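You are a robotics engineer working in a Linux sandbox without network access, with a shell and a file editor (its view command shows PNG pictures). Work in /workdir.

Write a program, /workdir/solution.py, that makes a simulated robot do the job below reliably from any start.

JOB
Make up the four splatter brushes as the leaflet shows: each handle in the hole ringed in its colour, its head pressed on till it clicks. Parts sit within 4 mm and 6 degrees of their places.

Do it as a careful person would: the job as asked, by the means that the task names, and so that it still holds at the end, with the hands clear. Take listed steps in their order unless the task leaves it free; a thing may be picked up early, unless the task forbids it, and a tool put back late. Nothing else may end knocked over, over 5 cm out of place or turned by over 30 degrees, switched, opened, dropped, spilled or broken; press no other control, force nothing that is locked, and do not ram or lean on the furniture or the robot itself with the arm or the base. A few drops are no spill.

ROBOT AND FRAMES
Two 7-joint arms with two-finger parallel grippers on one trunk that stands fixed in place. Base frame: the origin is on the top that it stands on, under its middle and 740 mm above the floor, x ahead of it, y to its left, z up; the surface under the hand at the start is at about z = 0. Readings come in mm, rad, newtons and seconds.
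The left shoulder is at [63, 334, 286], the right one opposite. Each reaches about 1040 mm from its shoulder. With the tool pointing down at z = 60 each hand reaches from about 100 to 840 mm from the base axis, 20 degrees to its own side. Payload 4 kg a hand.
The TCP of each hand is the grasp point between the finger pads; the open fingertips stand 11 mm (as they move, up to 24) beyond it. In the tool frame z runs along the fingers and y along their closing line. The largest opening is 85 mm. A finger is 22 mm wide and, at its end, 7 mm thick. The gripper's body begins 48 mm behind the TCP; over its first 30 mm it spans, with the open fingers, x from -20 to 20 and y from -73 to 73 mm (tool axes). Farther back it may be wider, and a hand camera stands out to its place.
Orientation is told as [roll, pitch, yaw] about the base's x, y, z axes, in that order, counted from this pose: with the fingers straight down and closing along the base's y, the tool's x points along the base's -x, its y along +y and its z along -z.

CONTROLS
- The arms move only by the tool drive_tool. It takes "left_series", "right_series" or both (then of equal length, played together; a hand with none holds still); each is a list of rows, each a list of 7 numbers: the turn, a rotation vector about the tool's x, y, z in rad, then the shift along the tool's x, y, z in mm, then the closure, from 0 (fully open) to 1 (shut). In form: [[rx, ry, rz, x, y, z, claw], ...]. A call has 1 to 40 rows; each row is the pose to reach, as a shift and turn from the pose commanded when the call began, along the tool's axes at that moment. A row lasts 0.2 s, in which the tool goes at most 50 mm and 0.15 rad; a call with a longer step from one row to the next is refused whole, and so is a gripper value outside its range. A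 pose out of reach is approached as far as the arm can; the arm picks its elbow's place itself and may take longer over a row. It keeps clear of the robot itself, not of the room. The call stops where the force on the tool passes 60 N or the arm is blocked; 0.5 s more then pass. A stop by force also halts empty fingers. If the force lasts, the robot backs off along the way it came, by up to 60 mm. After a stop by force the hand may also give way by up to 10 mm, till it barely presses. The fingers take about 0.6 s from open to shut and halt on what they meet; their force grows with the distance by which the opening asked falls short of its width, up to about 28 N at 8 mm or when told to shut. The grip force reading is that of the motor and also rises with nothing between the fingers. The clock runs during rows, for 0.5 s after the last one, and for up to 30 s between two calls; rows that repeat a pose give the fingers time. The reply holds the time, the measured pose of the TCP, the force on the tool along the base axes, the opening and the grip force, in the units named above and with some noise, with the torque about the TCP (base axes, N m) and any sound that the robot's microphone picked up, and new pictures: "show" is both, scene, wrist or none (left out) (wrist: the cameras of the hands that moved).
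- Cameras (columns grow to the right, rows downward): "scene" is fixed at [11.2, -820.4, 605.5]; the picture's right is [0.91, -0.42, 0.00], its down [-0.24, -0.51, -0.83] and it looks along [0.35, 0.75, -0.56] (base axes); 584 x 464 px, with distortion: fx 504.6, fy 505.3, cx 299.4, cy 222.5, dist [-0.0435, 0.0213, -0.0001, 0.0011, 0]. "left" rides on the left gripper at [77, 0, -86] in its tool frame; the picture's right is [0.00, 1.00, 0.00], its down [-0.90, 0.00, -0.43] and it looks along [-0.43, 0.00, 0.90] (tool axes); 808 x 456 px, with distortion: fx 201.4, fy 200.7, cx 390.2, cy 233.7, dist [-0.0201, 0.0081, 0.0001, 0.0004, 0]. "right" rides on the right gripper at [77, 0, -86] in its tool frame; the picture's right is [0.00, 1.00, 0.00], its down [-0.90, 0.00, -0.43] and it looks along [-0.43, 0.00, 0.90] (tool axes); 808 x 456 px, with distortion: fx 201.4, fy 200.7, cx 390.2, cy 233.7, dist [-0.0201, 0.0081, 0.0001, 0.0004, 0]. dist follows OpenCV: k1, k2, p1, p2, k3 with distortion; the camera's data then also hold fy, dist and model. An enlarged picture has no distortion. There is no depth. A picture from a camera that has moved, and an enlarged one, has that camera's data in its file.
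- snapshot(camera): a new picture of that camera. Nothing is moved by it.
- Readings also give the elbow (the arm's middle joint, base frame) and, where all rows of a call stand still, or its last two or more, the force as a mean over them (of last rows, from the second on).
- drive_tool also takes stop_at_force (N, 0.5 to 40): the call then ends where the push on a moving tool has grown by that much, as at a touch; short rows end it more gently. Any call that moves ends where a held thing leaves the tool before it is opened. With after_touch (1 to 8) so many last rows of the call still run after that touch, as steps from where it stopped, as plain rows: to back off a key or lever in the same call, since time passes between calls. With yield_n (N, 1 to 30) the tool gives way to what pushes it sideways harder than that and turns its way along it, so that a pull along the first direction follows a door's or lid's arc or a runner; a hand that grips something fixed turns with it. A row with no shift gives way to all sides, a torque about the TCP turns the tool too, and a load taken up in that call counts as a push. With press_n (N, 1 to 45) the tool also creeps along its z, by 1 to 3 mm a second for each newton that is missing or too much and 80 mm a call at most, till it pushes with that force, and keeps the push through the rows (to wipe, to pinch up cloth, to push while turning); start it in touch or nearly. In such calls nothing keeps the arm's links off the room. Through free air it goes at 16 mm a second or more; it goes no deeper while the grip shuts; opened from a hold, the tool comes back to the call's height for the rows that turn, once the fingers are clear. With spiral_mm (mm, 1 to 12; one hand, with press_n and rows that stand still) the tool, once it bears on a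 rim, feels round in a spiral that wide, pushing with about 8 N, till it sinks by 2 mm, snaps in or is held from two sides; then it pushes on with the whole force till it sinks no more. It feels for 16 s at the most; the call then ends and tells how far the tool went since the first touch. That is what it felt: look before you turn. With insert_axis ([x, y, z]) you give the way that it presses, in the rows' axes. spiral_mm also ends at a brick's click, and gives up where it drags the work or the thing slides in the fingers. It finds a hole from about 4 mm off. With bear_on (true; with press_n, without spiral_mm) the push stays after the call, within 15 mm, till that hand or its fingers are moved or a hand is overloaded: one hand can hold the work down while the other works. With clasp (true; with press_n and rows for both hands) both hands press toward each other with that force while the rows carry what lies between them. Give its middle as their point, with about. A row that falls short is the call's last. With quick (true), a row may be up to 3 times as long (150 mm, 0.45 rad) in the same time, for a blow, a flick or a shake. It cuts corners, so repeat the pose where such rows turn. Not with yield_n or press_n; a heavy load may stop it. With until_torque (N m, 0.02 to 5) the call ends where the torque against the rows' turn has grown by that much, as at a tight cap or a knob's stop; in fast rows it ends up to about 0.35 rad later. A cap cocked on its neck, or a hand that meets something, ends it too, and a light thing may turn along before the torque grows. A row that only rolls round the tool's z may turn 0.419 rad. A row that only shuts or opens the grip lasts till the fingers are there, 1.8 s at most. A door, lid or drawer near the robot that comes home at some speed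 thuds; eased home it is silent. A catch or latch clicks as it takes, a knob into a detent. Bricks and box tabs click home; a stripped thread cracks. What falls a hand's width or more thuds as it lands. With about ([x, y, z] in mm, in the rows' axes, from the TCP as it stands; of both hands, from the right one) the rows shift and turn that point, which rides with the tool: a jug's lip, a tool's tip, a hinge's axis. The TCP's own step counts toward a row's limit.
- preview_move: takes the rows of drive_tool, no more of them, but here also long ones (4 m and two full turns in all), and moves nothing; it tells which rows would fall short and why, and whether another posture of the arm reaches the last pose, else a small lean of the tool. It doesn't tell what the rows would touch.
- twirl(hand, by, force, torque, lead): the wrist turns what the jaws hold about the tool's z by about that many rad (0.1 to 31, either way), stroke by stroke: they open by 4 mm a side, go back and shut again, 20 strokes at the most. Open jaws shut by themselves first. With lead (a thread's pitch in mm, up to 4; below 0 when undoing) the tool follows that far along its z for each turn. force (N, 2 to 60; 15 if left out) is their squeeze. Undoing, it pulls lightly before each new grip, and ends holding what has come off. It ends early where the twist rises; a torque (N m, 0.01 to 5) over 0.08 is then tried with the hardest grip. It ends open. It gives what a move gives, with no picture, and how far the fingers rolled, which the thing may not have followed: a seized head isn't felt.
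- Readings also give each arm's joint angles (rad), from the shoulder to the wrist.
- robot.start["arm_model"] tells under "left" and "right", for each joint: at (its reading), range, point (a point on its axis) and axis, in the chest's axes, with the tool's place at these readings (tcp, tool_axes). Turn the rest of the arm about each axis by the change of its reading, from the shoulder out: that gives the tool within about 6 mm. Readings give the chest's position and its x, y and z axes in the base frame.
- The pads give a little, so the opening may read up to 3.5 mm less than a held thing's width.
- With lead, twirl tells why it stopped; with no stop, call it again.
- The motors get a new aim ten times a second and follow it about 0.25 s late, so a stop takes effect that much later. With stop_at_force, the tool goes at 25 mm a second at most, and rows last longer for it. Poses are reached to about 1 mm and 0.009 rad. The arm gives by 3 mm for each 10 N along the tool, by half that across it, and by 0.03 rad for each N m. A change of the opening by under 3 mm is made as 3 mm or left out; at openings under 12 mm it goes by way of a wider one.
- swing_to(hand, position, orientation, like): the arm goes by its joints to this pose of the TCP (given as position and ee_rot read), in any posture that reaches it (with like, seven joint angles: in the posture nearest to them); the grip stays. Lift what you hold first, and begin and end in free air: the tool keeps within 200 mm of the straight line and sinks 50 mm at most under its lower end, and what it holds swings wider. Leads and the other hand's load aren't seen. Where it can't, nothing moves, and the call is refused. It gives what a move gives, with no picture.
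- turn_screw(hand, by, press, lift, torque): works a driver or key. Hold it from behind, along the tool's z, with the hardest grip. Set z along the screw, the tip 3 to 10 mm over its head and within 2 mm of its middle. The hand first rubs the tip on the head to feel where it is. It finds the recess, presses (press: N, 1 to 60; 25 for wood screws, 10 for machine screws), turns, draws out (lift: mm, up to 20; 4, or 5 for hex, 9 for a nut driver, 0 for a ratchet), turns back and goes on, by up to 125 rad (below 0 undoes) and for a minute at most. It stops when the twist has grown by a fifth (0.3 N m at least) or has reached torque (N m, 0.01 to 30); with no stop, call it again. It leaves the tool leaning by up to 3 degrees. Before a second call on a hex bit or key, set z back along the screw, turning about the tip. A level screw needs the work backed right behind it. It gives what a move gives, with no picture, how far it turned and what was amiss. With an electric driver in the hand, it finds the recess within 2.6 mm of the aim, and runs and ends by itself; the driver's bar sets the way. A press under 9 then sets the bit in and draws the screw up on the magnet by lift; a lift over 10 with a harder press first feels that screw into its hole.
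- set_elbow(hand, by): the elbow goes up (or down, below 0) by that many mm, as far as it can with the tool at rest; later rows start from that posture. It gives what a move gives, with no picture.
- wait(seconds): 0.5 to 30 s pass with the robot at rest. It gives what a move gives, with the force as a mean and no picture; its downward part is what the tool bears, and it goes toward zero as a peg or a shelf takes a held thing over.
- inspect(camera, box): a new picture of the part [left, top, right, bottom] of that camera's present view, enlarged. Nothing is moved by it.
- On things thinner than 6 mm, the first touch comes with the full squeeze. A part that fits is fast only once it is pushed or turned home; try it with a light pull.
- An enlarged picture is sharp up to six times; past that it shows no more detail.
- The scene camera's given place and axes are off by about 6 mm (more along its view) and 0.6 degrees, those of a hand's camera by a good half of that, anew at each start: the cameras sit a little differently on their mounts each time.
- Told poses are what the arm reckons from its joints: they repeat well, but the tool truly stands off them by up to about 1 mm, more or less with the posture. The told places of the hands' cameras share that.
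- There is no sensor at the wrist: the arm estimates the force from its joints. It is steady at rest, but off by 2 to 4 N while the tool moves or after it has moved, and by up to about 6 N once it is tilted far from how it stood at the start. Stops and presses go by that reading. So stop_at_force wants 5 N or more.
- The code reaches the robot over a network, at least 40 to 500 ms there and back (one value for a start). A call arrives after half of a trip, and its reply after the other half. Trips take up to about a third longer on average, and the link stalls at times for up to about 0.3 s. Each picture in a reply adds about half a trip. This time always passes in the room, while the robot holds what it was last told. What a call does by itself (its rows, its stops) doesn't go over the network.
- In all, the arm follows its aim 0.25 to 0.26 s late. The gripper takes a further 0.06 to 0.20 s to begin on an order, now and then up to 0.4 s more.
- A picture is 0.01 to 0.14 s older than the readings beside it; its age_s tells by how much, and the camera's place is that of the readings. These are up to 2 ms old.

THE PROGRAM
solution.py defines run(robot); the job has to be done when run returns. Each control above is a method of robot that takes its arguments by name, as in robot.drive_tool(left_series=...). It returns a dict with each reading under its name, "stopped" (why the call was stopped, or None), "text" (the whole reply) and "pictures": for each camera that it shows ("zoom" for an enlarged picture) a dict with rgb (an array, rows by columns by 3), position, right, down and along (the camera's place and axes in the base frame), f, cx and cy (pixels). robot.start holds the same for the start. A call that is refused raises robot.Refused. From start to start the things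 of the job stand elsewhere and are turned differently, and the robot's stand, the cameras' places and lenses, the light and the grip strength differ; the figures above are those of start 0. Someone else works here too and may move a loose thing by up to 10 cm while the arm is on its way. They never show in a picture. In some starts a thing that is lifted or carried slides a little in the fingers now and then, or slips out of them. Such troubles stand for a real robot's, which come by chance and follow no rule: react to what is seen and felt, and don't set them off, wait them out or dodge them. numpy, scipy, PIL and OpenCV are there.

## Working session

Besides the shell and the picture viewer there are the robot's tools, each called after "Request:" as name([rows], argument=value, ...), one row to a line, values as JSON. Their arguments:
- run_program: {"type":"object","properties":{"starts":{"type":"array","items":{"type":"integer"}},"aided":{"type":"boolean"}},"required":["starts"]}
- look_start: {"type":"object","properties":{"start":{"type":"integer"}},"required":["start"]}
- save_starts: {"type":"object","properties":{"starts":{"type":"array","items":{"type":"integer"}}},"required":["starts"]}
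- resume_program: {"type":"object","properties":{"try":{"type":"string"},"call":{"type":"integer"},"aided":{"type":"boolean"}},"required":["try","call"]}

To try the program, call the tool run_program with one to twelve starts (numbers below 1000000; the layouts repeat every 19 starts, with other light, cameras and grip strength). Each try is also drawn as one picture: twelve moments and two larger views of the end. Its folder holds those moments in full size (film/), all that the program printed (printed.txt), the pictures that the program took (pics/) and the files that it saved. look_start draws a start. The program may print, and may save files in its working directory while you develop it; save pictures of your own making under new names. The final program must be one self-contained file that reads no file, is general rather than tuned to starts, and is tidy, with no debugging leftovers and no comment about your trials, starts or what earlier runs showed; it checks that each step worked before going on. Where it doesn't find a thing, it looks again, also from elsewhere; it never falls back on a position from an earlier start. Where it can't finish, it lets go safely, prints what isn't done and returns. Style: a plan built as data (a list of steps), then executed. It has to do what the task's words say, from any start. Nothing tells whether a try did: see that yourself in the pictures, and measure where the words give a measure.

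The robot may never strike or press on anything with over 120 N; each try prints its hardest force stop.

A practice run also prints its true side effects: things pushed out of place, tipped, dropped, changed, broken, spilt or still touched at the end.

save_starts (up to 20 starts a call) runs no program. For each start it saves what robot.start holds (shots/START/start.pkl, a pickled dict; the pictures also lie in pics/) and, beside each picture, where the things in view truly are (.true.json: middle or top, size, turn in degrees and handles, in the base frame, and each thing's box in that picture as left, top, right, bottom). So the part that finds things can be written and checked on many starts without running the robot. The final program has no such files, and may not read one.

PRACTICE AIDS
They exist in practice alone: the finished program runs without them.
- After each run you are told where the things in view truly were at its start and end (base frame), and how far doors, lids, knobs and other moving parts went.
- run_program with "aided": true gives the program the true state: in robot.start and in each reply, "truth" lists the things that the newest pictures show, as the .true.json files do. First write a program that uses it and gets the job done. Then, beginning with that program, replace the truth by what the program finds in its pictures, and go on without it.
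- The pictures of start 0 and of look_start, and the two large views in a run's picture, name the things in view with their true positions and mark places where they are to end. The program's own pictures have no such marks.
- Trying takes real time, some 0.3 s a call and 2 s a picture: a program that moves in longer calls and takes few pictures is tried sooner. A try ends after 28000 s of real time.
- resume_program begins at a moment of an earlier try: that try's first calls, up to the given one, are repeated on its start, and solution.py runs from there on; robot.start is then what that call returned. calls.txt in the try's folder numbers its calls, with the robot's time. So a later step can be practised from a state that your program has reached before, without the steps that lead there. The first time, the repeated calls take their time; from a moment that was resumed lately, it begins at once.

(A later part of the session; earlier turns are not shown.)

```bash
cd /workdir && cat src/e_arm.py src/f_cell.py src/g_holds.py
```

```text
# ---------------------------------------------------------------- the arms

CAMERA = Pose(np.array([77.0, 0.0, -86.0]), turn([0, -0.4445, 0]) @ turn(np.pi / 2 * UP))
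PAD_HALF, PAD_BACK, PAD_TIP, PAD_THICK = 11.0, -13.6, 23.9, 6.7
FULL_OPENING = 85.0
# The arms keep to one family of postures: the elbow out in front and the wrist bent.
USUAL_RANGE = (np.array([-2.5, -0.3, -2.3, -np.pi, -np.pi, 0.13, -np.pi]), np.array([2.5, np.pi, 2.3] + 4 * [np.pi]))
SWING_ROOM = 12.0
JOINT_WEIGHTS = np.array([1.5, 1.5, 1, 1, 0.7, 0.8, 0.4])


def hand_balls(opening):
    """Balls (x, y, z, radius in the tool frame) that cover the hand behind its finger pads."""
    y = opening / 2
    side = [(8, y + 12, -18, 13), (-8, y + 12, -18, 13), (8, y + 28, -36, 13), (-8, y + 28, -36, 13),
            (0, y / 4 + 51, -63, 16), (0, 22, -72, 25), (-40, 8, -93, 15), (-40, 8, -112, 15), (62, 25, -151, 25)]
    middle = [(0, 0, -105, 40), (0, 0, -145, 43), (0, 0, -190, 45), (0, 0, -235, 48), (0, 0, -280, 50),
              (83, 0, -98, 22), (58, 0, -112, 15)]
    return np.array(side + [(x, -y, z, r) for x, y, z, r in side] + middle, float)


def finger_blocks(opening):
    """What the fingers hide from the hand's own camera."""
    y = opening / 2
    parts = ((y + 3.3, 5, (11, 3.3, 19)), (y + 10, -5, (7.5, 4, 22)), (y + 24, -42, (20, 22, 29)))
    return [box((0, side * out, z), half, 0.7) for out, z, half in parts for side in (-1, 1)]


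def finger_points(shut, opening):
    """Points on the fingers, on their way from an opening to the width at which they shut."""
    inner, outer = shut / 2, opening / 2 + PAD_THICK
    across, out = np.linspace(-PAD_HALF, PAD_HALF, 7), np.linspace(inner, outer, 5)
    side = [(x, y, PAD_TIP) for x in across for y in out]
    side += [(x, y, z) for x in (-PAD_HALF, PAD_HALF) for y in out[::2] for z in (20, 16, 11, 5, -3, -12)]
    side += [(x, outer + 6.5, z) for x in (-7.5, 0, 7.5) for z in (17, 10, 0)]
    return np.vstack([side, np.array(side) * [1, -1, 1]])


class Chain:
    """Kinematics of one arm, for many postures at once."""

    def __init__(self, start, hand):
        model = start["arm_model"][hand]
        chest = Pose(np.array(start["chest position"]), np.array(start["chest axes"]).T)
        self.home, (self.low, self.high) = np.array(model["at"]), np.clip(np.array(model["range"]).T, *USUAL_RANGE)
        self.points, self.axes = chest.out(model["point"]), unit(np.array(model["axis"]) @ chest.R.T)
        self.tool = chest @ Pose(np.array(model["tcp"]), Rotation.from_matrix(model["tool_axes"]).inv().as_matrix())
        self.skews = np.array([np.cross(np.eye(3), axis) for axis in self.axes])

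    def forward(self, postures):
        """Tool places and axes, and the points and axes of the joints."""
        change = np.atleast_2d(postures) - self.home
        R, t = np.tile(np.eye(3), (len(change), 1, 1)), np.zeros((len(change), 3))
        points, axes = np.empty((2, len(change), 7, 3))
        for j, skew in enumerate(self.skews):
            points[:, j], axes[:, j] = R @ self.points[j] + t, R @ self.axes[j]
            angle = change[:, j, None, None]
            R = R @ (np.eye(3) + np.sin(angle) * skew + (1 - np.cos(angle)) * (skew @ skew))
            t = points[:, j] - R @ self.points[j]
        return R @ self.tool.p + t, R @ self.tool.R, points, axes

    def solve(self, goal, seeds, rounds=40):
        """Postures near the seeds that give the goal, and which of them do."""
        postures = np.array(seeds, float)
        for _ in range(rounds):
            p, R, points, axes = self.forward(postures)
            error = np.hstack([(goal.p - p) / 300, turn_between(R, goal.R)])
            if np.abs(error).max() < 1e-4:
                break
            effect = np.concatenate([cross(axes, p[:, None] - points) / 300, axes], 2)
            damped = effect.transpose(0, 2, 1) @ effect + 0.002 * np.eye(6)
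            step = (effect @ np.linalg.solve(damped, error[..., None]))[..., 0]
            step /= np.maximum(1, 2 * np.abs(step).max(1, keepdims=True))
            postures = np.clip(postures + step, self.low + 0.12, self.high - 0.12)
        return postures, np.abs(error).max(1) < 1e-3

    def room(self, postures, blocks, balls):
        """How far each posture keeps the arm, and the balls that ride on the tool, from everything."""
        p, R, points, _ = self.forward(postures)
        shoulder, elbow, wrist = points[:, 1, None], points[:, 3, None], points[:, 5, None]
        upper = shoulder + (elbow - shoulder) * np.array([0.4, 0.6, 0.8, 1.0])[:, None]
        lower = elbow + (wrist - elbow) * np.array([0.2, 0.4, 0.6, 0.8, 1.0])[:, None]
        hand = p[:, None] + balls[:, :3] @ R.transpose(0, 2, 1)
        column = rod(self.points[0] * [1, 1, 0], self.points[0] + 120 * UP, 54)
        outside = clearance(blocks + [column], np.concatenate([upper, lower, hand], 1), np.r_[[62] * 9, balls[:, 3]])
        inside = np.linalg.norm(hand[:, :, None] - upper[:, None], axis=-1) - balls[:, 3, None] - 60
        return np.minimum(outside, inside.min((1, 2)))


class Arm:
    """One arm with its hand and camera.

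    load names the part in the hand, held is its pose there and hold the grip it was taken with.
    """

    def __init__(self, robot, hand):
        self.robot, self.hand = robot, hand
        self.side = 1 if hand == "left" else -1
        self.chain = Chain(robot.start, hand)
        self.lens = robot.start["pictures"][hand]
        self.reply = robot.start
        self.aim = self.pose
        self.mount, self.mat = CAMERA, None
        self.opening = FULL_OPENING
        self.load = self.held = self.hold = None
        self.deliveries, self.clicked = 0, False
        self.parked = []
        self.rng = np.random.default_rng(0)

    def read(self, name):
        return np.array(self.reply[f"{self.hand}_{name}"], float)

    @property
    def pose(self):
        return Pose(self.read("position"), Rotation.from_euler("xyz", self.read("ee_rot")).as_matrix() @ TOOL_DOWN)

    @property
    def posture(self):
        return self.read("joint angles")

    @property
    def width(self):
        return float(self.read("grip_width"))

    def blocks(self):
        """This arm as an obstacle to the other."""
        points, tool = self.chain.forward(self.posture)[2][0], self.pose
        joints = [points[0] * [1, 1, 0], points[1], points[3], points[5], tool.along(-100)]
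        return [rod(a, b, 62) for a, b in zip(joints, joints[1:])] + [box((25, 0, -80), (70, 65, 95), 15).at(tool)]

    def balls(self):
        fingers = [(0, side * (self.width / 2 + 5), z, 12.5) for side in (-1, 1) for z in (0, 14)]
        load = SHAPES[self.load].balls(self.held) if self.load else ()
        return np.vstack([hand_balls(self.width), *fingers, *load])

    def drive(self, rows, **options):
        rows = [[*map(float, row), float(1 - self.opening / FULL_OPENING)] for row in rows]
        self.reply = self.robot.drive_tool(**{f"{self.hand}_series": rows}, **options)
        self.clicked |= bool(re.search("heard:.*(snap|click)", self.reply["text"]))
        return self.reply["stopped"]

    def slide(self, goal, step=15.0, **options):
        """Go straight from the pose last commanded to a new one; tells why the arm stopped short, if it did."""
        start = self.aim
        move = np.r_[start.R.T @ turn_between(start.R, goal.R), start.into(goal.p)]
        count = int(np.clip(np.ceil(max(np.linalg.norm(move[3:]) / step, np.linalg.norm(move[:3]) / 0.1)), 1, 40))
        stopped = self.drive(move * np.arange(1, count + 1)[:, None] / count, **options)
        if stopped:
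            move *= np.clip(start.into(self.pose.p) @ move[3:] / (move[3:] @ move[3:] + 1e-6), 0, 1)
        self.aim = start @ Pose(move[3:], turn(move[:3]))
        return stopped

    def at(self, goal):
        return np.linalg.norm(goal.p - self.pose.p) < 1.2 and np.linalg.norm(turn_between(self.pose.R, goal.R)) < 0.015

    def glide(self, goal):
        """Go straight to a pose through what should be free air."""
        for _ in range(2):
            stopped = self.slide(goal, step=8.0, stop_at_force=12)
            if stopped:
                raise Trouble(f"the {self.hand} hand was stopped: {stopped}")
            if self.at(goal):
                return
            self.aim = self.pose
        if np.linalg.norm(goal.p - self.pose.p) > 3:
            raise OutOfReach(f"the {self.hand} hand fell short")

    def grip(self, opening):
        self.opening = float(np.clip(opening, 0, FULL_OPENING))
        self.drive(np.zeros((3, 6)))

    def reach(self, poses, blocks, balls, start=None, margin=6.0, spare=0.15):
        """The cheapest posture at the first pose from which the arm can follow the rest, and its cost."""
        chain, start = self.chain, self.posture if start is None else start
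        if max(np.linalg.norm(pose.along(-309) - chain.points[1]) for pose in poses) > 725:
            return None, np.inf
        seeds = np.vstack([start, start + self.rng.normal(0, 0.6, (20, 7)), self.rng.uniform(chain.low, chain.high, (70, 7))])
        first, good = chain.solve(poses[0], seeds)
        first = now = first[good]
        cost = 0.5 * (np.abs(first - start) * JOINT_WEIGHTS).sum(1)
        for pose, least in zip(poses, [max(margin, SWING_ROOM)] + [margin] * len(poses)):
            if not len(first):
                break
            now, good = chain.solve(pose, now, 12)
            slack, room = np.minimum(now - chain.low, chain.high - now), chain.room(now, blocks, balls)
            elbow = chain.forward(now)[2][:, 3, 2]
            cost = cost + (8 * np.maximum(0.45 - slack, 0).sum(1) + np.maximum(600 - elbow, 0) / 70
                           + 5 * np.maximum(0.45 - now[:, 3], 0) + np.maximum(25 - room, 0) / 12) / len(poses)
            good &= (room > least) & (slack.min(1) > spare)
            first, now, cost = first[good], now[good], cost[good]
        return (first[cost.argmin()], cost.min()) if len(first) else (None, np.inf)

    def route(self, goal, blocks, balls):
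        """Postures to pass through so that the swing to a posture stays in free air."""
        chain, ends = self.chain, np.array([self.posture, goal])
        tight, tools = chain.room(ends, blocks, balls) - 3, chain.forward(ends)[0]

        def free(a, b):
            path = np.linspace(a, b, int(np.abs(b - a).max() / 0.05) + 2)
            gone = np.linalg.norm(chain.forward(path)[0][:, None] - tools, axis=2)
            return (chain.room(path, blocks, balls) > np.minimum((tight + 0.2 * gone).min(1), 25)).all()

        if free(*ends):
            return [goal]
        share = np.clip(self.rng.uniform(-0.3, 1.3, (600, 1)), 0, 1)
        stops = ends[0] + share * (goal - ends[0]) + self.rng.uniform(0, 0.6, (600, 1)) * self.rng.normal(0, 1, (600, 7))
        places = tools[0] + share * (tools[1] - tools[0]) + self.rng.uniform((-100, -80, -30), (150, 80, 280), (600, 3))
        stops = np.clip(chain.solve(Pose(places, chain.forward(stops)[1]), stops, 6)[0], chain.low + 0.15, chain.high - 0.15)
        p, R, _, _ = chain.forward(stops)
        over_table = (p[:, 0] > 130) & (p[:, 2] < 500) & (R[:, 2, 2] < 0.1)
        stops = np.vstack([ends, stops[over_table & (chain.room(stops, blocks, balls) > 30)][:250]])
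        costs = 0.3 + np.linalg.norm((stops[:, None] - stops) * JOINT_WEIGHTS, axis=2) ** 1.5
        tried = {}
        for _ in range(400):
            before = dijkstra(costs, indices=1, return_predecessors=True)[1]
            way = [0]
            while way[-1] > 1 or len(way) == 1:
                way.append(before[way[-1]])
            if way[-1] < 0:
                break
            for a, b in zip(way, way[1:]):
                tried[a, b] = tried.get((a, b)) or free(stops[a], stops[b])
                if not tried[a, b]:
                    costs[a, b] = costs[b, a] = np.inf
                    break
            else:
                for k in range(len(way) - 2, 0, -1):
                    if free(stops[way[k - 1]], stops[way[k + 1]]):
                        del way[k]
                return list(stops[way[1:]])
        raise Trouble("no free way for the arm")

    def swing(self, goal):
        """Go to a posture by the joints, in pieces that keep close to the way that was checked."""
        start = self.posture
        p, R, _, _ = self.chain.forward(np.linspace(start, goal, 9))
        widest, bow = np.abs(goal - start).max(), np.linalg.norm(p - np.linspace(p[0], p[-1], 9), axis=1).max()
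        if widest < 2.6 and bow < 45:
            angles = Rotation.from_matrix(R[-1] @ TOOL_DOWN).as_euler("xyz")
            try:
                self.reply = self.robot.swing_to(hand=self.hand, position=p[-1].tolist(),
                                                 orientation=angles.tolist(), like=goal.tolist())
            except self.robot.Refused as refusal:
                if widest < 0.5:
                    raise Trouble(f"the swing was refused: {refusal}") from refusal
            else:
                self.aim = self.pose
                if self.reply["stopped"]:
                    raise Trouble(f"the swing was stopped: {self.reply['stopped']}")
                return
        self.swing((start + goal) / 2)
        self.swing(goal)

    def zoom(self, frame):
        picture = self.robot.inspect(camera=self.hand, box=[int(edge) for edge in frame])["pictures"]["zoom"]
        tool = self.pose
        return View(picture, tool @ self.mount, tool, [block.at(tool) for block in finger_blocks(self.width)])

    def look(self, point, span):
        """An enlarged picture that shows at least span mm about a point."""
        size = np.array(self.lens["rgb"].shape[1::-1])
        seen = (self.pose @ self.mount).into(point)
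        half = size / size[1] * np.clip(self.lens["f"] * span / seen[2], size[1] / 6, size[1] - 2) / 2
        middle = np.clip(self.lens["f"] * seen[:2] / seen[2] + [self.lens["cx"], self.lens["cy"]], half, size - half)
        return self.zoom([*(middle - half), *(middle + half)])


# ---------------------------------------------------------------- the workplace

TABLE = box((400, 0, -50), (3000, 3000, 50))
TRUNK = (rod((0, 0, 0), (0, 0, 75), 62), box((-110, 0, 400), (75, 110, 400)))
UNSEEN = box((500, 0, 0), (380, 700, 280))
CLOSE_UP = 85.0
PARKING = ((260, 640, 420), (360, 560, 420), (140, 700, 440))


def down_at(point, yaw=0.0, roll=0.0):
    return Pose(np.array(point, float), turn([roll, 0, 0]) @ turn(yaw * UP) @ TOOL_DOWN)


@dataclass(frozen=True)
class Way:
    """Poses for the tool to pass through in straight lines; for work on a part: above it, near, there, away."""
    poses: tuple
    cost: float = 0.0
    opening: float = FULL_OPENING

    @property
    def there(self):
        return self.poses[2]


def choose(arm, ways, blocks, margin, limit=np.inf, later=lambda way: 0.0):
    """The cheapest way under a limit that the arm can follow: its cost, the way and the posture to begin it in.

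    later tells what a way will cost in the moves that come after it.
    """
    best = (limit, None, None)
    for way in sorted(ways, key=lambda way: way.cost):
        if way.cost + 0.6 < best[0]:
            posture, strain = arm.reach(way.poses, blocks, hand_balls(way.opening), margin=margin)
            cost = way.cost + 0.3 * strain
            if cost < best[0]:
                best = min(best, (cost + later(way), way, posture), key=lambda choice: choice[0])
    return best


class Cell:
    """The two arms, what is known of the things, and safe ways to move among them.

    places: the poses of the things, without the part in the hand; bare: the mat as last seen;
    fitted: handles seen in their holes and heads pressed home; misses: failed tries to grip each part.
    """

    def __init__(self, robot):
        self.arms = {hand: Arm(robot, hand) for hand in ("left", "right")}
        self.working = self.arms["left"]
        self.places, self.bare = {}, None
        self.fitted, self.misses = set(), Counter()
        self.troubles, self.upset, self.surveyed = 0, False, False
        scene_camera = robot.start["pictures"].get("scene")
        self.fixed = [TABLE, *TRUNK] + ([box(scene_camera["position"], (0, 0, 0), 50)] if scene_camera else [])

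    def other(self, arm):
        return self.arms["left" if arm.hand == "right" else "right"]

    def use(self, arm):
        """Give an arm the table to itself."""
        self.park(self.other(arm))
        self.working = arm
        return arm

    def handy(self, arm, point):
        """Give the table to this arm, unless the other is much nearer to a point or alone can look at it."""
        def distance(either):
            return np.linalg.norm(point - either.chain.points[1]) - 150 * (either is arm)

        near, far = sorted(self.arms.values(), key=distance)
        return self.use(near if self.lookout(near, point) is not None else far)

    def in_stand(self):
        """The parts that stand in the stand or on a handle there."""
        return [name for name, pose in self.places.items() if name not in FIXTURES and is_upright(pose)
                and (np.abs(self.places["stand"].into(pose.p)[:2]) < (117, 31)).all()]

    def place_stand(self, stand):
        """Note a new place of the stand, and of what stands in it."""
        stand = Pose(stand.p * [1, 1, 0], stand.R)
        for name in self.in_stand():
            self.places[name] = stand @ self.places["stand"].inverse() @ self.places[name]
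        self.places["stand"] = stand

    def things(self, without=()):
        blocks = [block for name, pose in self.places.items() if name not in without
                  for block in SHAPES[name].blocks(pose)]
        return self.fixed + blocks + [WALL.at(self.places["leaflet"]) if "leaflet" in self.places else UNSEEN]

    def obstacles(self, arm):
        return self.things() + self.other(arm).blocks()

    def travel(self, arm, posture):
        for stop in arm.route(posture, self.obstacles(arm), arm.balls()):
            arm.swing(stop)

    def go(self, arm, ways, margin=6.0, **options):
        """Swing to the beginning of the best of some ways, and return that way."""
        _, way, posture = choose(arm, ways, self.obstacles(arm), margin, **options)
        if way is None:
            raise OutOfReach(f"the {arm.hand} hand cannot get there")
        self.travel(arm, posture)
        return way

    def park(self, arm):
        spots = [np.array(spot) * [1, arm.side, 1] for spot in PARKING]
        if min(np.linalg.norm(arm.pose.p - spot) for spot in spots) > 20:
            self.go(arm, [Way((down_at(spot, arm.side * 1.0),), 5.0 * rank) for rank, spot in enumerate(spots)])
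        arm.parked = arm.blocks()

    def lookout(self, arm, point, height=CLOSE_UP):
        """A posture with the hand above a point and room to roll the wrist all round, if the arm has one."""
        balls = arm.balls()
        outer = balls[(balls[:, :2] != 0).any(1) | (balls[:, 2] > 0)]
        swept = [np.column_stack([outer[:, :3] @ turn(angle * UP), outer[:, 3]]) for angle in np.arange(0.52, 6.2, 0.52)]
        blocks = self.things() + self.other(arm).parked
        away = unit((point - arm.chain.points[1]) * [1, 1, 0])
        leans = [np.zeros(3), 0.3 * away, -0.3 * away, 0.3 * heading(np.pi), 0.55 * away, -0.55 * away]
        for lean, more in sorted(itertools.product(leans, (0, 50, 110)), key=lambda c: 200 * np.linalg.norm(c[0]) + c[1]):
            R = turn(cross(UP, lean)) @ down_at(point, np.arctan2(-arm.pose.R[1, 0], -arm.pose.R[0, 0])).R
            pose = Pose(point - (height + more) * R[:, 2], R)
            posture, _ = arm.reach([pose], blocks, np.vstack([balls, *swept]), margin=15.0, spare=0.25)
            if posture is not None:
                return posture
        return None

    def views(self, arm, point, span, rolls=(-2.1, 0.0, 2.1), height=CLOSE_UP):
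        """Close pictures of a point from several sides, got by rolling the wrist above it."""
        posture, views = self.lookout(arm, point, height), []
        if posture is None:
            raise OutOfReach(f"the {arm.hand} hand cannot look there")
        for roll in sorted(rolls, reverse=bool(arm.posture[6] > 0)):
            self.travel(arm, np.r_[posture[:6], roll])
            views.append(arm.look(point, span))
        return views


# ---------------------------------------------------------------- ways to hold a part

@dataclass(frozen=True)
class Grip:
    """A family of holds, each entry from the best choice to the worst.

    slants: degrees between the fingers and the part's axis, and whether the camera is on the
    side of its upper (1) or lower (-1) end; depths: how far the pads reach past the axis;
    fronts: how far they stay from the lower end; openings: of the fingers on their way there;
    widths: the least and the most that they may read once they are shut.
    """
    slants: tuple
    depths: tuple
    fronts: tuple
    openings: tuple
    widths: tuple

    def holds(self, part, pose):
        """For each way that the hand can be turned to a part: (cost, opening, tool pose) of its holds, cheapest first."""
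        if is_upright(pose):
            above, rolls, roll_cost = pose.R[:, 0], range(0, 360, 180 if part.bladed else 45), 0.0
        else:
            above, rolls, roll_cost = unit(UP - pose.axis[2] * pose.axis), (0, 10, -10, 20, -20, 32, -32), 0.25
        for (i, (slant, camera)), (j, roll) in itertools.product(enumerate(self.slants), enumerate(rolls)):
            out = turn(np.radians(roll) * pose.axis) @ above
            sin, cos = np.sin(np.radians(slant)), np.cos(np.radians(slant))
            R = axes_from(-cos * pose.axis - sin * out, camera * (sin * pose.axis - cos * out))
            holds = []
            for choice in itertools.product(*map(enumerate, (self.depths, self.fronts, self.openings))):
                ranks, (depth, front, opening) = zip(*choice)
                tips = pose.along(front + PAD_HALF * sin) + (PAD_HALF * abs(cos) - depth) * out
                corner = front + PAD_HALF * sin * (1 + np.sign(round(cos, 3)))
                bite = depth - max(-corner, corner - part.barrel, 0) * abs(cos) / max(sin, 1e-9)
                cost = 0.3 * i + roll_cost * j + np.dot(ranks, (0.8, 0.4, 1.2))
                if bite > 2.2 or slant == 0:
                    holds.append((cost, opening, Pose(tips - PAD_TIP * R[:, 2], R)))
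            yield sorted(holds, key=lambda hold: hold[0])


# A slanting hold lets the hand take a lying part and turn it upright.
HANDLE_GRIP = Grip(((45, -1), (52, -1), (38, -1), (60, -1)), (11, 8, 5.5, 4), (54, 47, 61, 40, 70), (28, 21), (11, 16))
RAISING_GRIP = Grip(((60, 1), (55, 1), (65, 1), (45, -1), (40, -1)), (6.5, 5.5, 4.5, 3.5), (2.5, 4.5), (28, 23), (14.5, 19.8))
# Any hold will do to move a part out of a tight corner.
FREEING_GRIP = Grip(tuple(itertools.product((90, 70, 110, 125), (1, -1))), (5, 3.5, 2.5), (0, 6, -6, 14, -12, 30), (28, 23), (3, 22))
# Just above a ferrule's taper the pads cannot slide down under a push, and they set a blade square.
BLADE_GRIP = Grip(((0, 1),), (PAD_HALF,), (32,), (28,), (2.2, 7.5))
FITTING_GRIPS = {
    "flat": BLADE_GRIP,
    "stencil": replace(BLADE_GRIP, fronts=(7,), openings=(32,), widths=(15.5, 20)),
    "fan": BLADE_GRIP,
    "round": replace(BLADE_GRIP, widths=(7.8, 13)),
    **dict.fromkeys(RINGS, HANDLE_GRIP),
}


def free_holds(grip, part, pose, blocks):
    """For each way to turn the hand, the best hold that it can come down to without touching anything else."""
    blocks = [block for block in blocks if block.distance(pose.p) < 350]
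    near = [TABLE] + [block for block in blocks if block.distance(pose.along(part.length / 2)) < 90]
    width = 2 * part.radii(12.0)[1]
    bodies = {opening: (hand_balls(opening), finger_points(width, opening)) for opening in grip.openings}
    backs = np.array([0, 5, 12, 25, 45])[:, None, None] * UP
    for holds in grip.holds(part, pose):
        best = (np.inf,)
        for cost, opening, tool in itertools.takewhile(lambda hold: hold[0] < best[0], holds):
            balls, points = bodies[opening]
            gap = clearance(near, tool.out(points - backs)).min()
            if gap > 0.8 and clearance(blocks, tool.out(balls[:, :3] - backs), balls[:, 3]).min() > 3:
                best = min(best, (cost + 2 * max(2 - gap, 0), opening, tool), key=lambda hold: hold[0])
        if best[0] < np.inf:
            yield best
```

```bash
cd /workdir && cat src/h_look.py src/j_plan.py
```

```text
# ---------------------------------------------------------------- looking for the things

# Sets of places to look from; y counts towards the looking arm's own side.
LOOKOUTS = (((350, 230, 400), (350, -230, 400)),
            ((400, 380, 380), (330, 60, 420), (400, -180, 380)),
            ((300, 140, 440), (470, 330, 350), (310, -200, 360)))
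LEAST_MATCH = {"leaflet": 0.55, "stand": 0.18, "rack": 0.35, "board": 0.3}
LEAST_FIT, FAINT_FIT = 0.2, 0.15
HAIR_TINTS = {"flat": (-0.78, 0.63, -0.48), "stencil": (-0.12, 0.21, -0.18),
              "fan": (-0.14, 0.25, -0.24), "round": (-1.05, 0.26, -0.01)}


def label(name):
    return f"{name} handle" if name in RINGS else f"{name} head" if name in HEADS else name


def overview(cell, arm, attempt):
    """Wide pictures of the whole table, from other places after each failure."""
    cell.use(arm)
    spots, views = np.array(LOOKOUTS[(cell.troubles + attempt) % len(LOOKOUTS)]) * [1, arm.side, 1], []
    for spot in sorted(spots, key=lambda spot: spot[1] * np.sign(-arm.pose.p[1])):
        cell.go(arm, [Way((down_at(spot, 0, -arm.side * lean),), 20 * lean) for lean in (0, 0.3, 0.5)])
        view = arm.zoom([arm.lens["cx"] - 235, 0, arm.lens["cx"] + 235, 265])
        views.append(view.behind(SHAPES[arm.load].blocks(arm.pose @ arm.held) if arm.load else []))
    return views


def table_chart(views, hidden=()):
    chart = Chart(views, np.arange(70, 700, 3.0), np.arange(-620, 560, 3.0))
    chart.hide([*hidden, *(rod((60, y, 0), (60, y, 250), 48) for y in (-330, 330))])
    return chart


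def follow_stand(cell, arm, sighting, views):
    """Keep the stand's known place unless wide views show it elsewhere; then measure it from close by."""
    last, ends = cell.places["stand"], [[-90, 0, 0], [90, 0, 0]]
    fits = [fit_level(FIXTURES["stand"], pose, views, 3.0, (5, 3), spacing=2.5) for pose in (last, sighting)]
    pose, fit = best_of([(fits[0][0], fits[0][1] + 0.05), fits[1]])
    note("follow", "stand", (fits[0][1], fits[1][1], np.abs(pose.out(ends) - last.out(ends)).max()), pose)  #dbg
    if fit > FAINT_FIT and np.abs(pose.out(ends) - last.out(ends)).max() > 4:
        cell.place_stand(pose)
        views = cell.views(arm, pose.out(RING_TOP * UP), 250, height=150)
        cell.place_stand(fit_level(FIXTURES["stand"], pose, views, 3.0, (6, 3))[0])


def find_fixtures(cell, arm, views):
    chart = table_chart(views)
    arm.mat, cell.bare = chart.mat, chart.bare_mat()
    for name, low, high in (("leaflet", -0.6, 0.6), ("stand", 0, 2 * np.pi), ("rack", 0, np.pi), ("board", 0, np.pi)):
        pose, match = chart.find(STAMPS[name], low, high)
        if name != "leaflet":
            pose, _ = fit_level(SHAPES[name], pose, views, 5.0, (10, 4), spacing=2.5)
        note("fixture", name, match, pose)  #dbg
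        if name == "stand" and name in cell.places:
            follow_stand(cell, arm, pose, views)
        elif match > LEAST_MATCH[name]:
            cell.places[name] = pose
        if name in cell.places:
            chart.hide(SHAPES[name].blocks(cell.places[name]))
        elif name in ("leaflet", "stand"):
            raise Trouble(f"the {name} is not in view")


def handle_guess(chart, colour, heights):
    """The pose of a lying handle that best matches a chart, and how well."""
    (pose, match), height = max(((chart.find(handle_stamp(colour, height), 0, 2 * np.pi), height) for height in heights),
                                key=lambda found: found[0][1])
    return lying(HANDLE, pose.p + height * UP, SHOULDER / 2, yaw_of(pose)), match


def survey(cell, arm, attempt=0):
    """Note where the fixtures and the loose handles are; returns a chart that shows the loose heads."""
    views = overview(cell, arm, attempt)
    find_fixtures(cell, arm, views)
    chart = table_chart(views, [block for name in ("leaflet", *cell.in_stand())
                                for block in SHAPES[name].blocks(cell.places[name])])
    for colour in RINGS:
        if colour not in (arm.load, *cell.in_stand()):
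            cell.places.pop(colour, None)
            guess, match = handle_guess(chart, colour, (25, 9, 59))
            note("sighted", colour, match, guess)  #dbg
            if match > 0.4:
                cell.places[colour] = guess
    return chart


def calibrate(cell, hand):
    """Find the stand, and from its rings how the hand's camera sits on its mount."""
    arm = cell.arms[hand]
    cell.places.pop("stand", None)
    find_fixtures(cell, arm, overview(cell, arm, 0))
    middle = cell.places["stand"].out(RING_TOP * UP)
    views = cell.views(arm, middle, 250, height=75) + cell.views(arm, middle, 250, rolls=(-1.0, 1.2), height=200)
    arm.mount, stand = true_mount(views, CAMERA, cell.places["stand"])
    cell.place_stand(stand)
    note("calibrated", "stand", 0, stand)  #dbg
    return True


def chart_about(arm, views, point, half, pitch):
    steps = np.arange(-half, half, pitch)
    chart = Chart(views, point[0] + steps, point[1] + steps, arm.mat)
    chart.hide([])
    return chart


def examine_handle(cell, arm, colour, spot):
    """Look closely for a lying handle, and note its pose if it is there."""
    views = cell.views(arm, spot, 140)
    guess, _ = handle_guess(chart_about(arm, views, spot, 85, 2.0), colour, (7, 16, 25, 40, 59))
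    guesses = [lying(HANDLE, guess.along(SHOULDER / 2), SHOULDER / 2, np.arctan2(*guess.axis[1::-1]) + flip, dip)
               for flip in (0, np.pi) for dip in (0, -0.3, 0.3)]
    pose, fit = best_fit(HANDLE, guesses, views)
    body, spigot = (colours(tint_along(pose, views, *stretch) - arm.mat) for stretch in ((10, 85), (98, 104)))
    note("examine", colour, (fit, body[colour], spigot["metal"]), pose)  #dbg
    if fit > LEAST_FIT and body[colour] > 0.5 and spigot["metal"] > 0.3:
        cell.places[colour] = pose


def head_fit(arm, name, ferrule, spot, views):
    """The pose about a ferrule in which a head best explains the views, and how well its outline and hair agree."""
    guesses = [lying(HEADS[name], ferrule, 16, yaw, 0.15) for yaw in np.arange(12) * np.pi / 6]
    guesses += [level(*point[:2], 0, yaw) for point in (ferrule, spot) for yaw in (0, np.pi / 2)]
    pose, fit = best_fit(HEADS[name], guesses, views)
    off = (tint_along(pose, views, 36, 45) - arm.mat - HAIR_TINTS[name]) / [0.5, 0.12, 0.14]
    note("kind", name, (fit, *off), pose)  #dbg
    return pose, fit - 0.02 * (off ** 2).sum()


def shiniest(chart, spot):
    """The place near a spot that looks most like a ferrule, and how much."""
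    off = np.linalg.norm((chart.grid - spot)[..., :2], axis=-1)
    near = (off < 33) * np.exp(-0.5 * (off / 35) ** 2)
    shine, height = max(((near * chart.spottiness("metal", height), height) for height in (9, 17, 33, 61)),
                        key=lambda found: found[0].max())
    return chart.grid.reshape(-1, 3)[shine.argmax()] + height * UP, shine.max()


def examine_spot(cell, arm, spot):
    """Look closely at a spot, and note which heads are there and how they lie."""
    views = cell.views(arm, spot, 100)
    chart, kinds = chart_about(arm, views, spot, 51, 1.5), [name for name in HEADS if name not in cell.in_stand()]
    solids = cell.things(without=("rack", "board", *HEADS, *RINGS))
    for least_shine in (-np.inf, 0.16, 0.16, 0.16)[:len(kinds)]:
        ferrule, shine = shiniest(chart, spot)
        note("shine", "flat", shine, level(*ferrule, 0))  #dbg
        if shine < least_shine:
            return
        fits = {name: head_fit(arm, name, ferrule, spot, views) for name in kinds}
        name = max(kinds, key=lambda name: fits[name][1])
        pose, fit = fits[name]
        note("spot", name, [fit[1] for fit in fits.values()], pose)  #dbg
        if fit < LEAST_FIT or clearance(solids, pose.along(16)[None]) < 3:
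            return
        cell.places[name] = pose
        kinds.remove(name)
        chart.hide(HEADS[name].blocks(pose))
        views = [view.behind(HEADS[name].blocks(pose)) for view in views]


def examine(cell, arm, name):
    """Look closely where a part was last seen; it is forgotten unless it is still about there."""
    part, last = SHAPES[name], cell.places[name]
    spot = last.along(part.length - 30 if is_upright(last) else 50 if name in RINGS else 16)
    arm = cell.handy(arm, spot)
    if is_upright(last):
        views = cell.views(arm, spot, 85)
        screens = [block for other in ("stand", *cell.in_stand()) if other != name and other not in RINGS
                   for block in SHAPES[other].blocks(cell.places[other])]
        pose, fit = shaken_fit(part, last, [view.behind(screens) for view in views])
        note("upright", name, fit, pose)  #dbg
        if fit > LEAST_FIT and pose.axis[2] > 0.99:
            cell.places[name] = pose
            return
    del cell.places[name]
    if name in RINGS:
        examine_handle(cell, arm, name, spot)
    else:
        examine_spot(cell, arm, spot)


def search_heads(cell, arm, chart, name, afresh):
    """Examine each clear spot of metal that no known head explains, and fainter spots till the head is found."""
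    def on_table(spots):
        return [spot for spot in spots if cv2.pointPolygonTest(table, spot[:2].tolist(), False) >= 0]

    table = cv2.convexHull(cell.bare[0][:, :2].astype(np.float32))
    seen = [cell.places[head].along(16) for head in HEADS if head in cell.places and not afresh]
    clear = on_table(chart.spots("metal", 0.4))[:6]
    faint = [spot for spot in on_table(chart.spots("thing", 0.25)) if clearance(cell.things()[1:], spot[None]) > 12]
    for rank, spot in enumerate(clear + on_table(chart.spots("metal", 0.25))[:7] + faint[:3] + chart.spots("metal", 0.1)[:9]):
        wanted = name not in cell.places or rank < len(clear) and set(HEADS) - set(cell.in_stand())
        if wanted and all(np.linalg.norm(spot - point) > 25 for point in seen):
            seen.append(spot)
            with contextlib.suppress(OutOfReach):
                examine_spot(cell, cell.handy(arm, spot), spot)


def locate(cell, arm, name, seat):
    """Make sure where a part is now; one that is not on the table may have dropped into its seat."""
    for attempt in range(4):
        if attempt or name not in cell.places or not cell.surveyed:
            chart = survey(cell, cell.other(arm) if attempt == 2 else arm, attempt)
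            if name in HEADS:
                search_heads(cell, arm, chart, name, afresh=attempt > 0)
            cell.surveyed = True
        if attempt == 1:
            cell.places.setdefault(name, seat)
        if name in cell.places:
            examine(cell, arm, name)
        if name in cell.places:
            return cell.places[name]
    raise Trouble(f"the {label(name)} is nowhere to be seen")


# ---------------------------------------------------------------- the job
# Each move brings its step nearer to its goal, and returns True only once the goal is seen to hold.

def raise_hands(cell):
    for arm in cell.arms.values():
        arm.slide(arm.pose.shifted(max(380 - arm.pose.p[2], 0) * UP), step=40)
    return all(arm.pose.p[2] > 350 for arm in cell.arms.values())


def set_handle(cell, colour):
    if ready_to_deliver(cell.working, colour):
        insert_handle(cell, cell.working, colour)
    elif cell.working.load:
        put_aside(cell, cell.working)
    elif sits(locate(cell, cell.arms["left"], colour, seat(cell, colour)), seat(cell, colour)):
        cell.fitted.add(colour)
    else:
        pick_up(cell, cell.arms["left"], colour)
    return colour in cell.fitted


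def fit_head(cell, name, colour):
    if colour not in cell.fitted:
        set_handle(cell, colour)
    elif ready_to_deliver(cell.working, name):
        mount_head(cell, cell.working, name, colour)
    elif cell.working.load:
        put_aside(cell, cell.working)
    else:
        pose = locate(cell, cell.arms["right"], name, seat(cell, name))
        place = seat(cell, name)
        twist = np.arcsin(abs(pose.R[:, 0] @ place.R[:, 1])) * HEADS[name].bladed
        if name in cell.fitted and sits(pose, place) and twist < 0.17:
            return True
        if sits(pose, place, above=9):
            reseat_head(cell, cell.arms["right"], name, place)
        else:
            pick_up(cell, cell.arms["right"], name)
    return False


@dataclass(frozen=True)
class Step:
    goal: str
    move: object
    details: tuple = ()


PLAN = [
    Step("raise the hands", raise_hands),
    *(Step(f"calibrate the {hand} camera", calibrate, (hand,)) for hand in ("right", "left")),
    *(Step(f"stand the {colour} handle in its hole", set_handle, (colour,)) for colour in BRUSHES.values()),
    *(Step(f"press the {head} head onto the {colour} handle", fit_head, (head, colour)) for head, colour in BRUSHES.items()),
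    *(Step(f"check the {head} brush once more", fit_head, (head, colour)) for head, colour in list(BRUSHES.items())[:-1]),
]
MOVES_PER_STEP = 24


def get_clear(arm):
    """Take a hand, with or without its load, away from whatever it is near, as far as the arm can."""
    if arm.load and arm.width < 1.8:
        arm.load = None
    with contextlib.suppress(OutOfReach):
        if arm.load:
            arm.glide(arm.pose.shifted(np.clip(260 - arm.pose.p[2], 0, LIFT + 30) * UP))
        elif arm.pose.p[2] < 230:
            draw_back(arm)
    if not arm.load:
        arm.grip(FULL_OPENING)


def carry_out(cell, step):
    """Repeat a step's move till its goal holds; after any trouble, get clear and look over the table first."""
    for _ in range(MOVES_PER_STEP):
        try:
            if cell.upset:
                get_clear(cell.working)
                if cell.working.load:
                    survey(cell, cell.working)
                cell.upset = cell.surveyed = False
            if step.move(cell, *step.details):
                return True
        except (Trouble, cell.working.robot.Refused) as trouble:
            print(f"Trouble while trying to {step.goal}: {trouble}")
            cell.troubles, cell.upset = cell.troubles + 1, True
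            if cell.troubles > 12: return False  #dbg
    return False


def finish(cell):
    """Put down whatever is still held, and take the hands away."""
    arm = cell.working
    with contextlib.suppress(Trouble, arm.robot.Refused):
        if cell.upset:
            get_clear(arm)
        if arm.load:
            put_aside(cell, arm)
    with contextlib.suppress(Trouble, arm.robot.Refused):
        if arm.load:
            arm.slide(arm.pose.shifted(-arm.pose.p[2] * UP), step=5.0, stop_at_force=10)
            let_go(cell, arm)
    with contextlib.suppress(Trouble, arm.robot.Refused):
        cell.park(arm)


def run(robot):
    robot = spy(robot)  #dbg
    cell = Cell(robot)
    undone = list(itertools.dropwhile(lambda step: carry_out(cell, step), PLAN))
    finish(cell)
    for step in undone:
        print(f"Not done: {step.goal}")
    if not undone:
        print("All four brushes are made up.")
```

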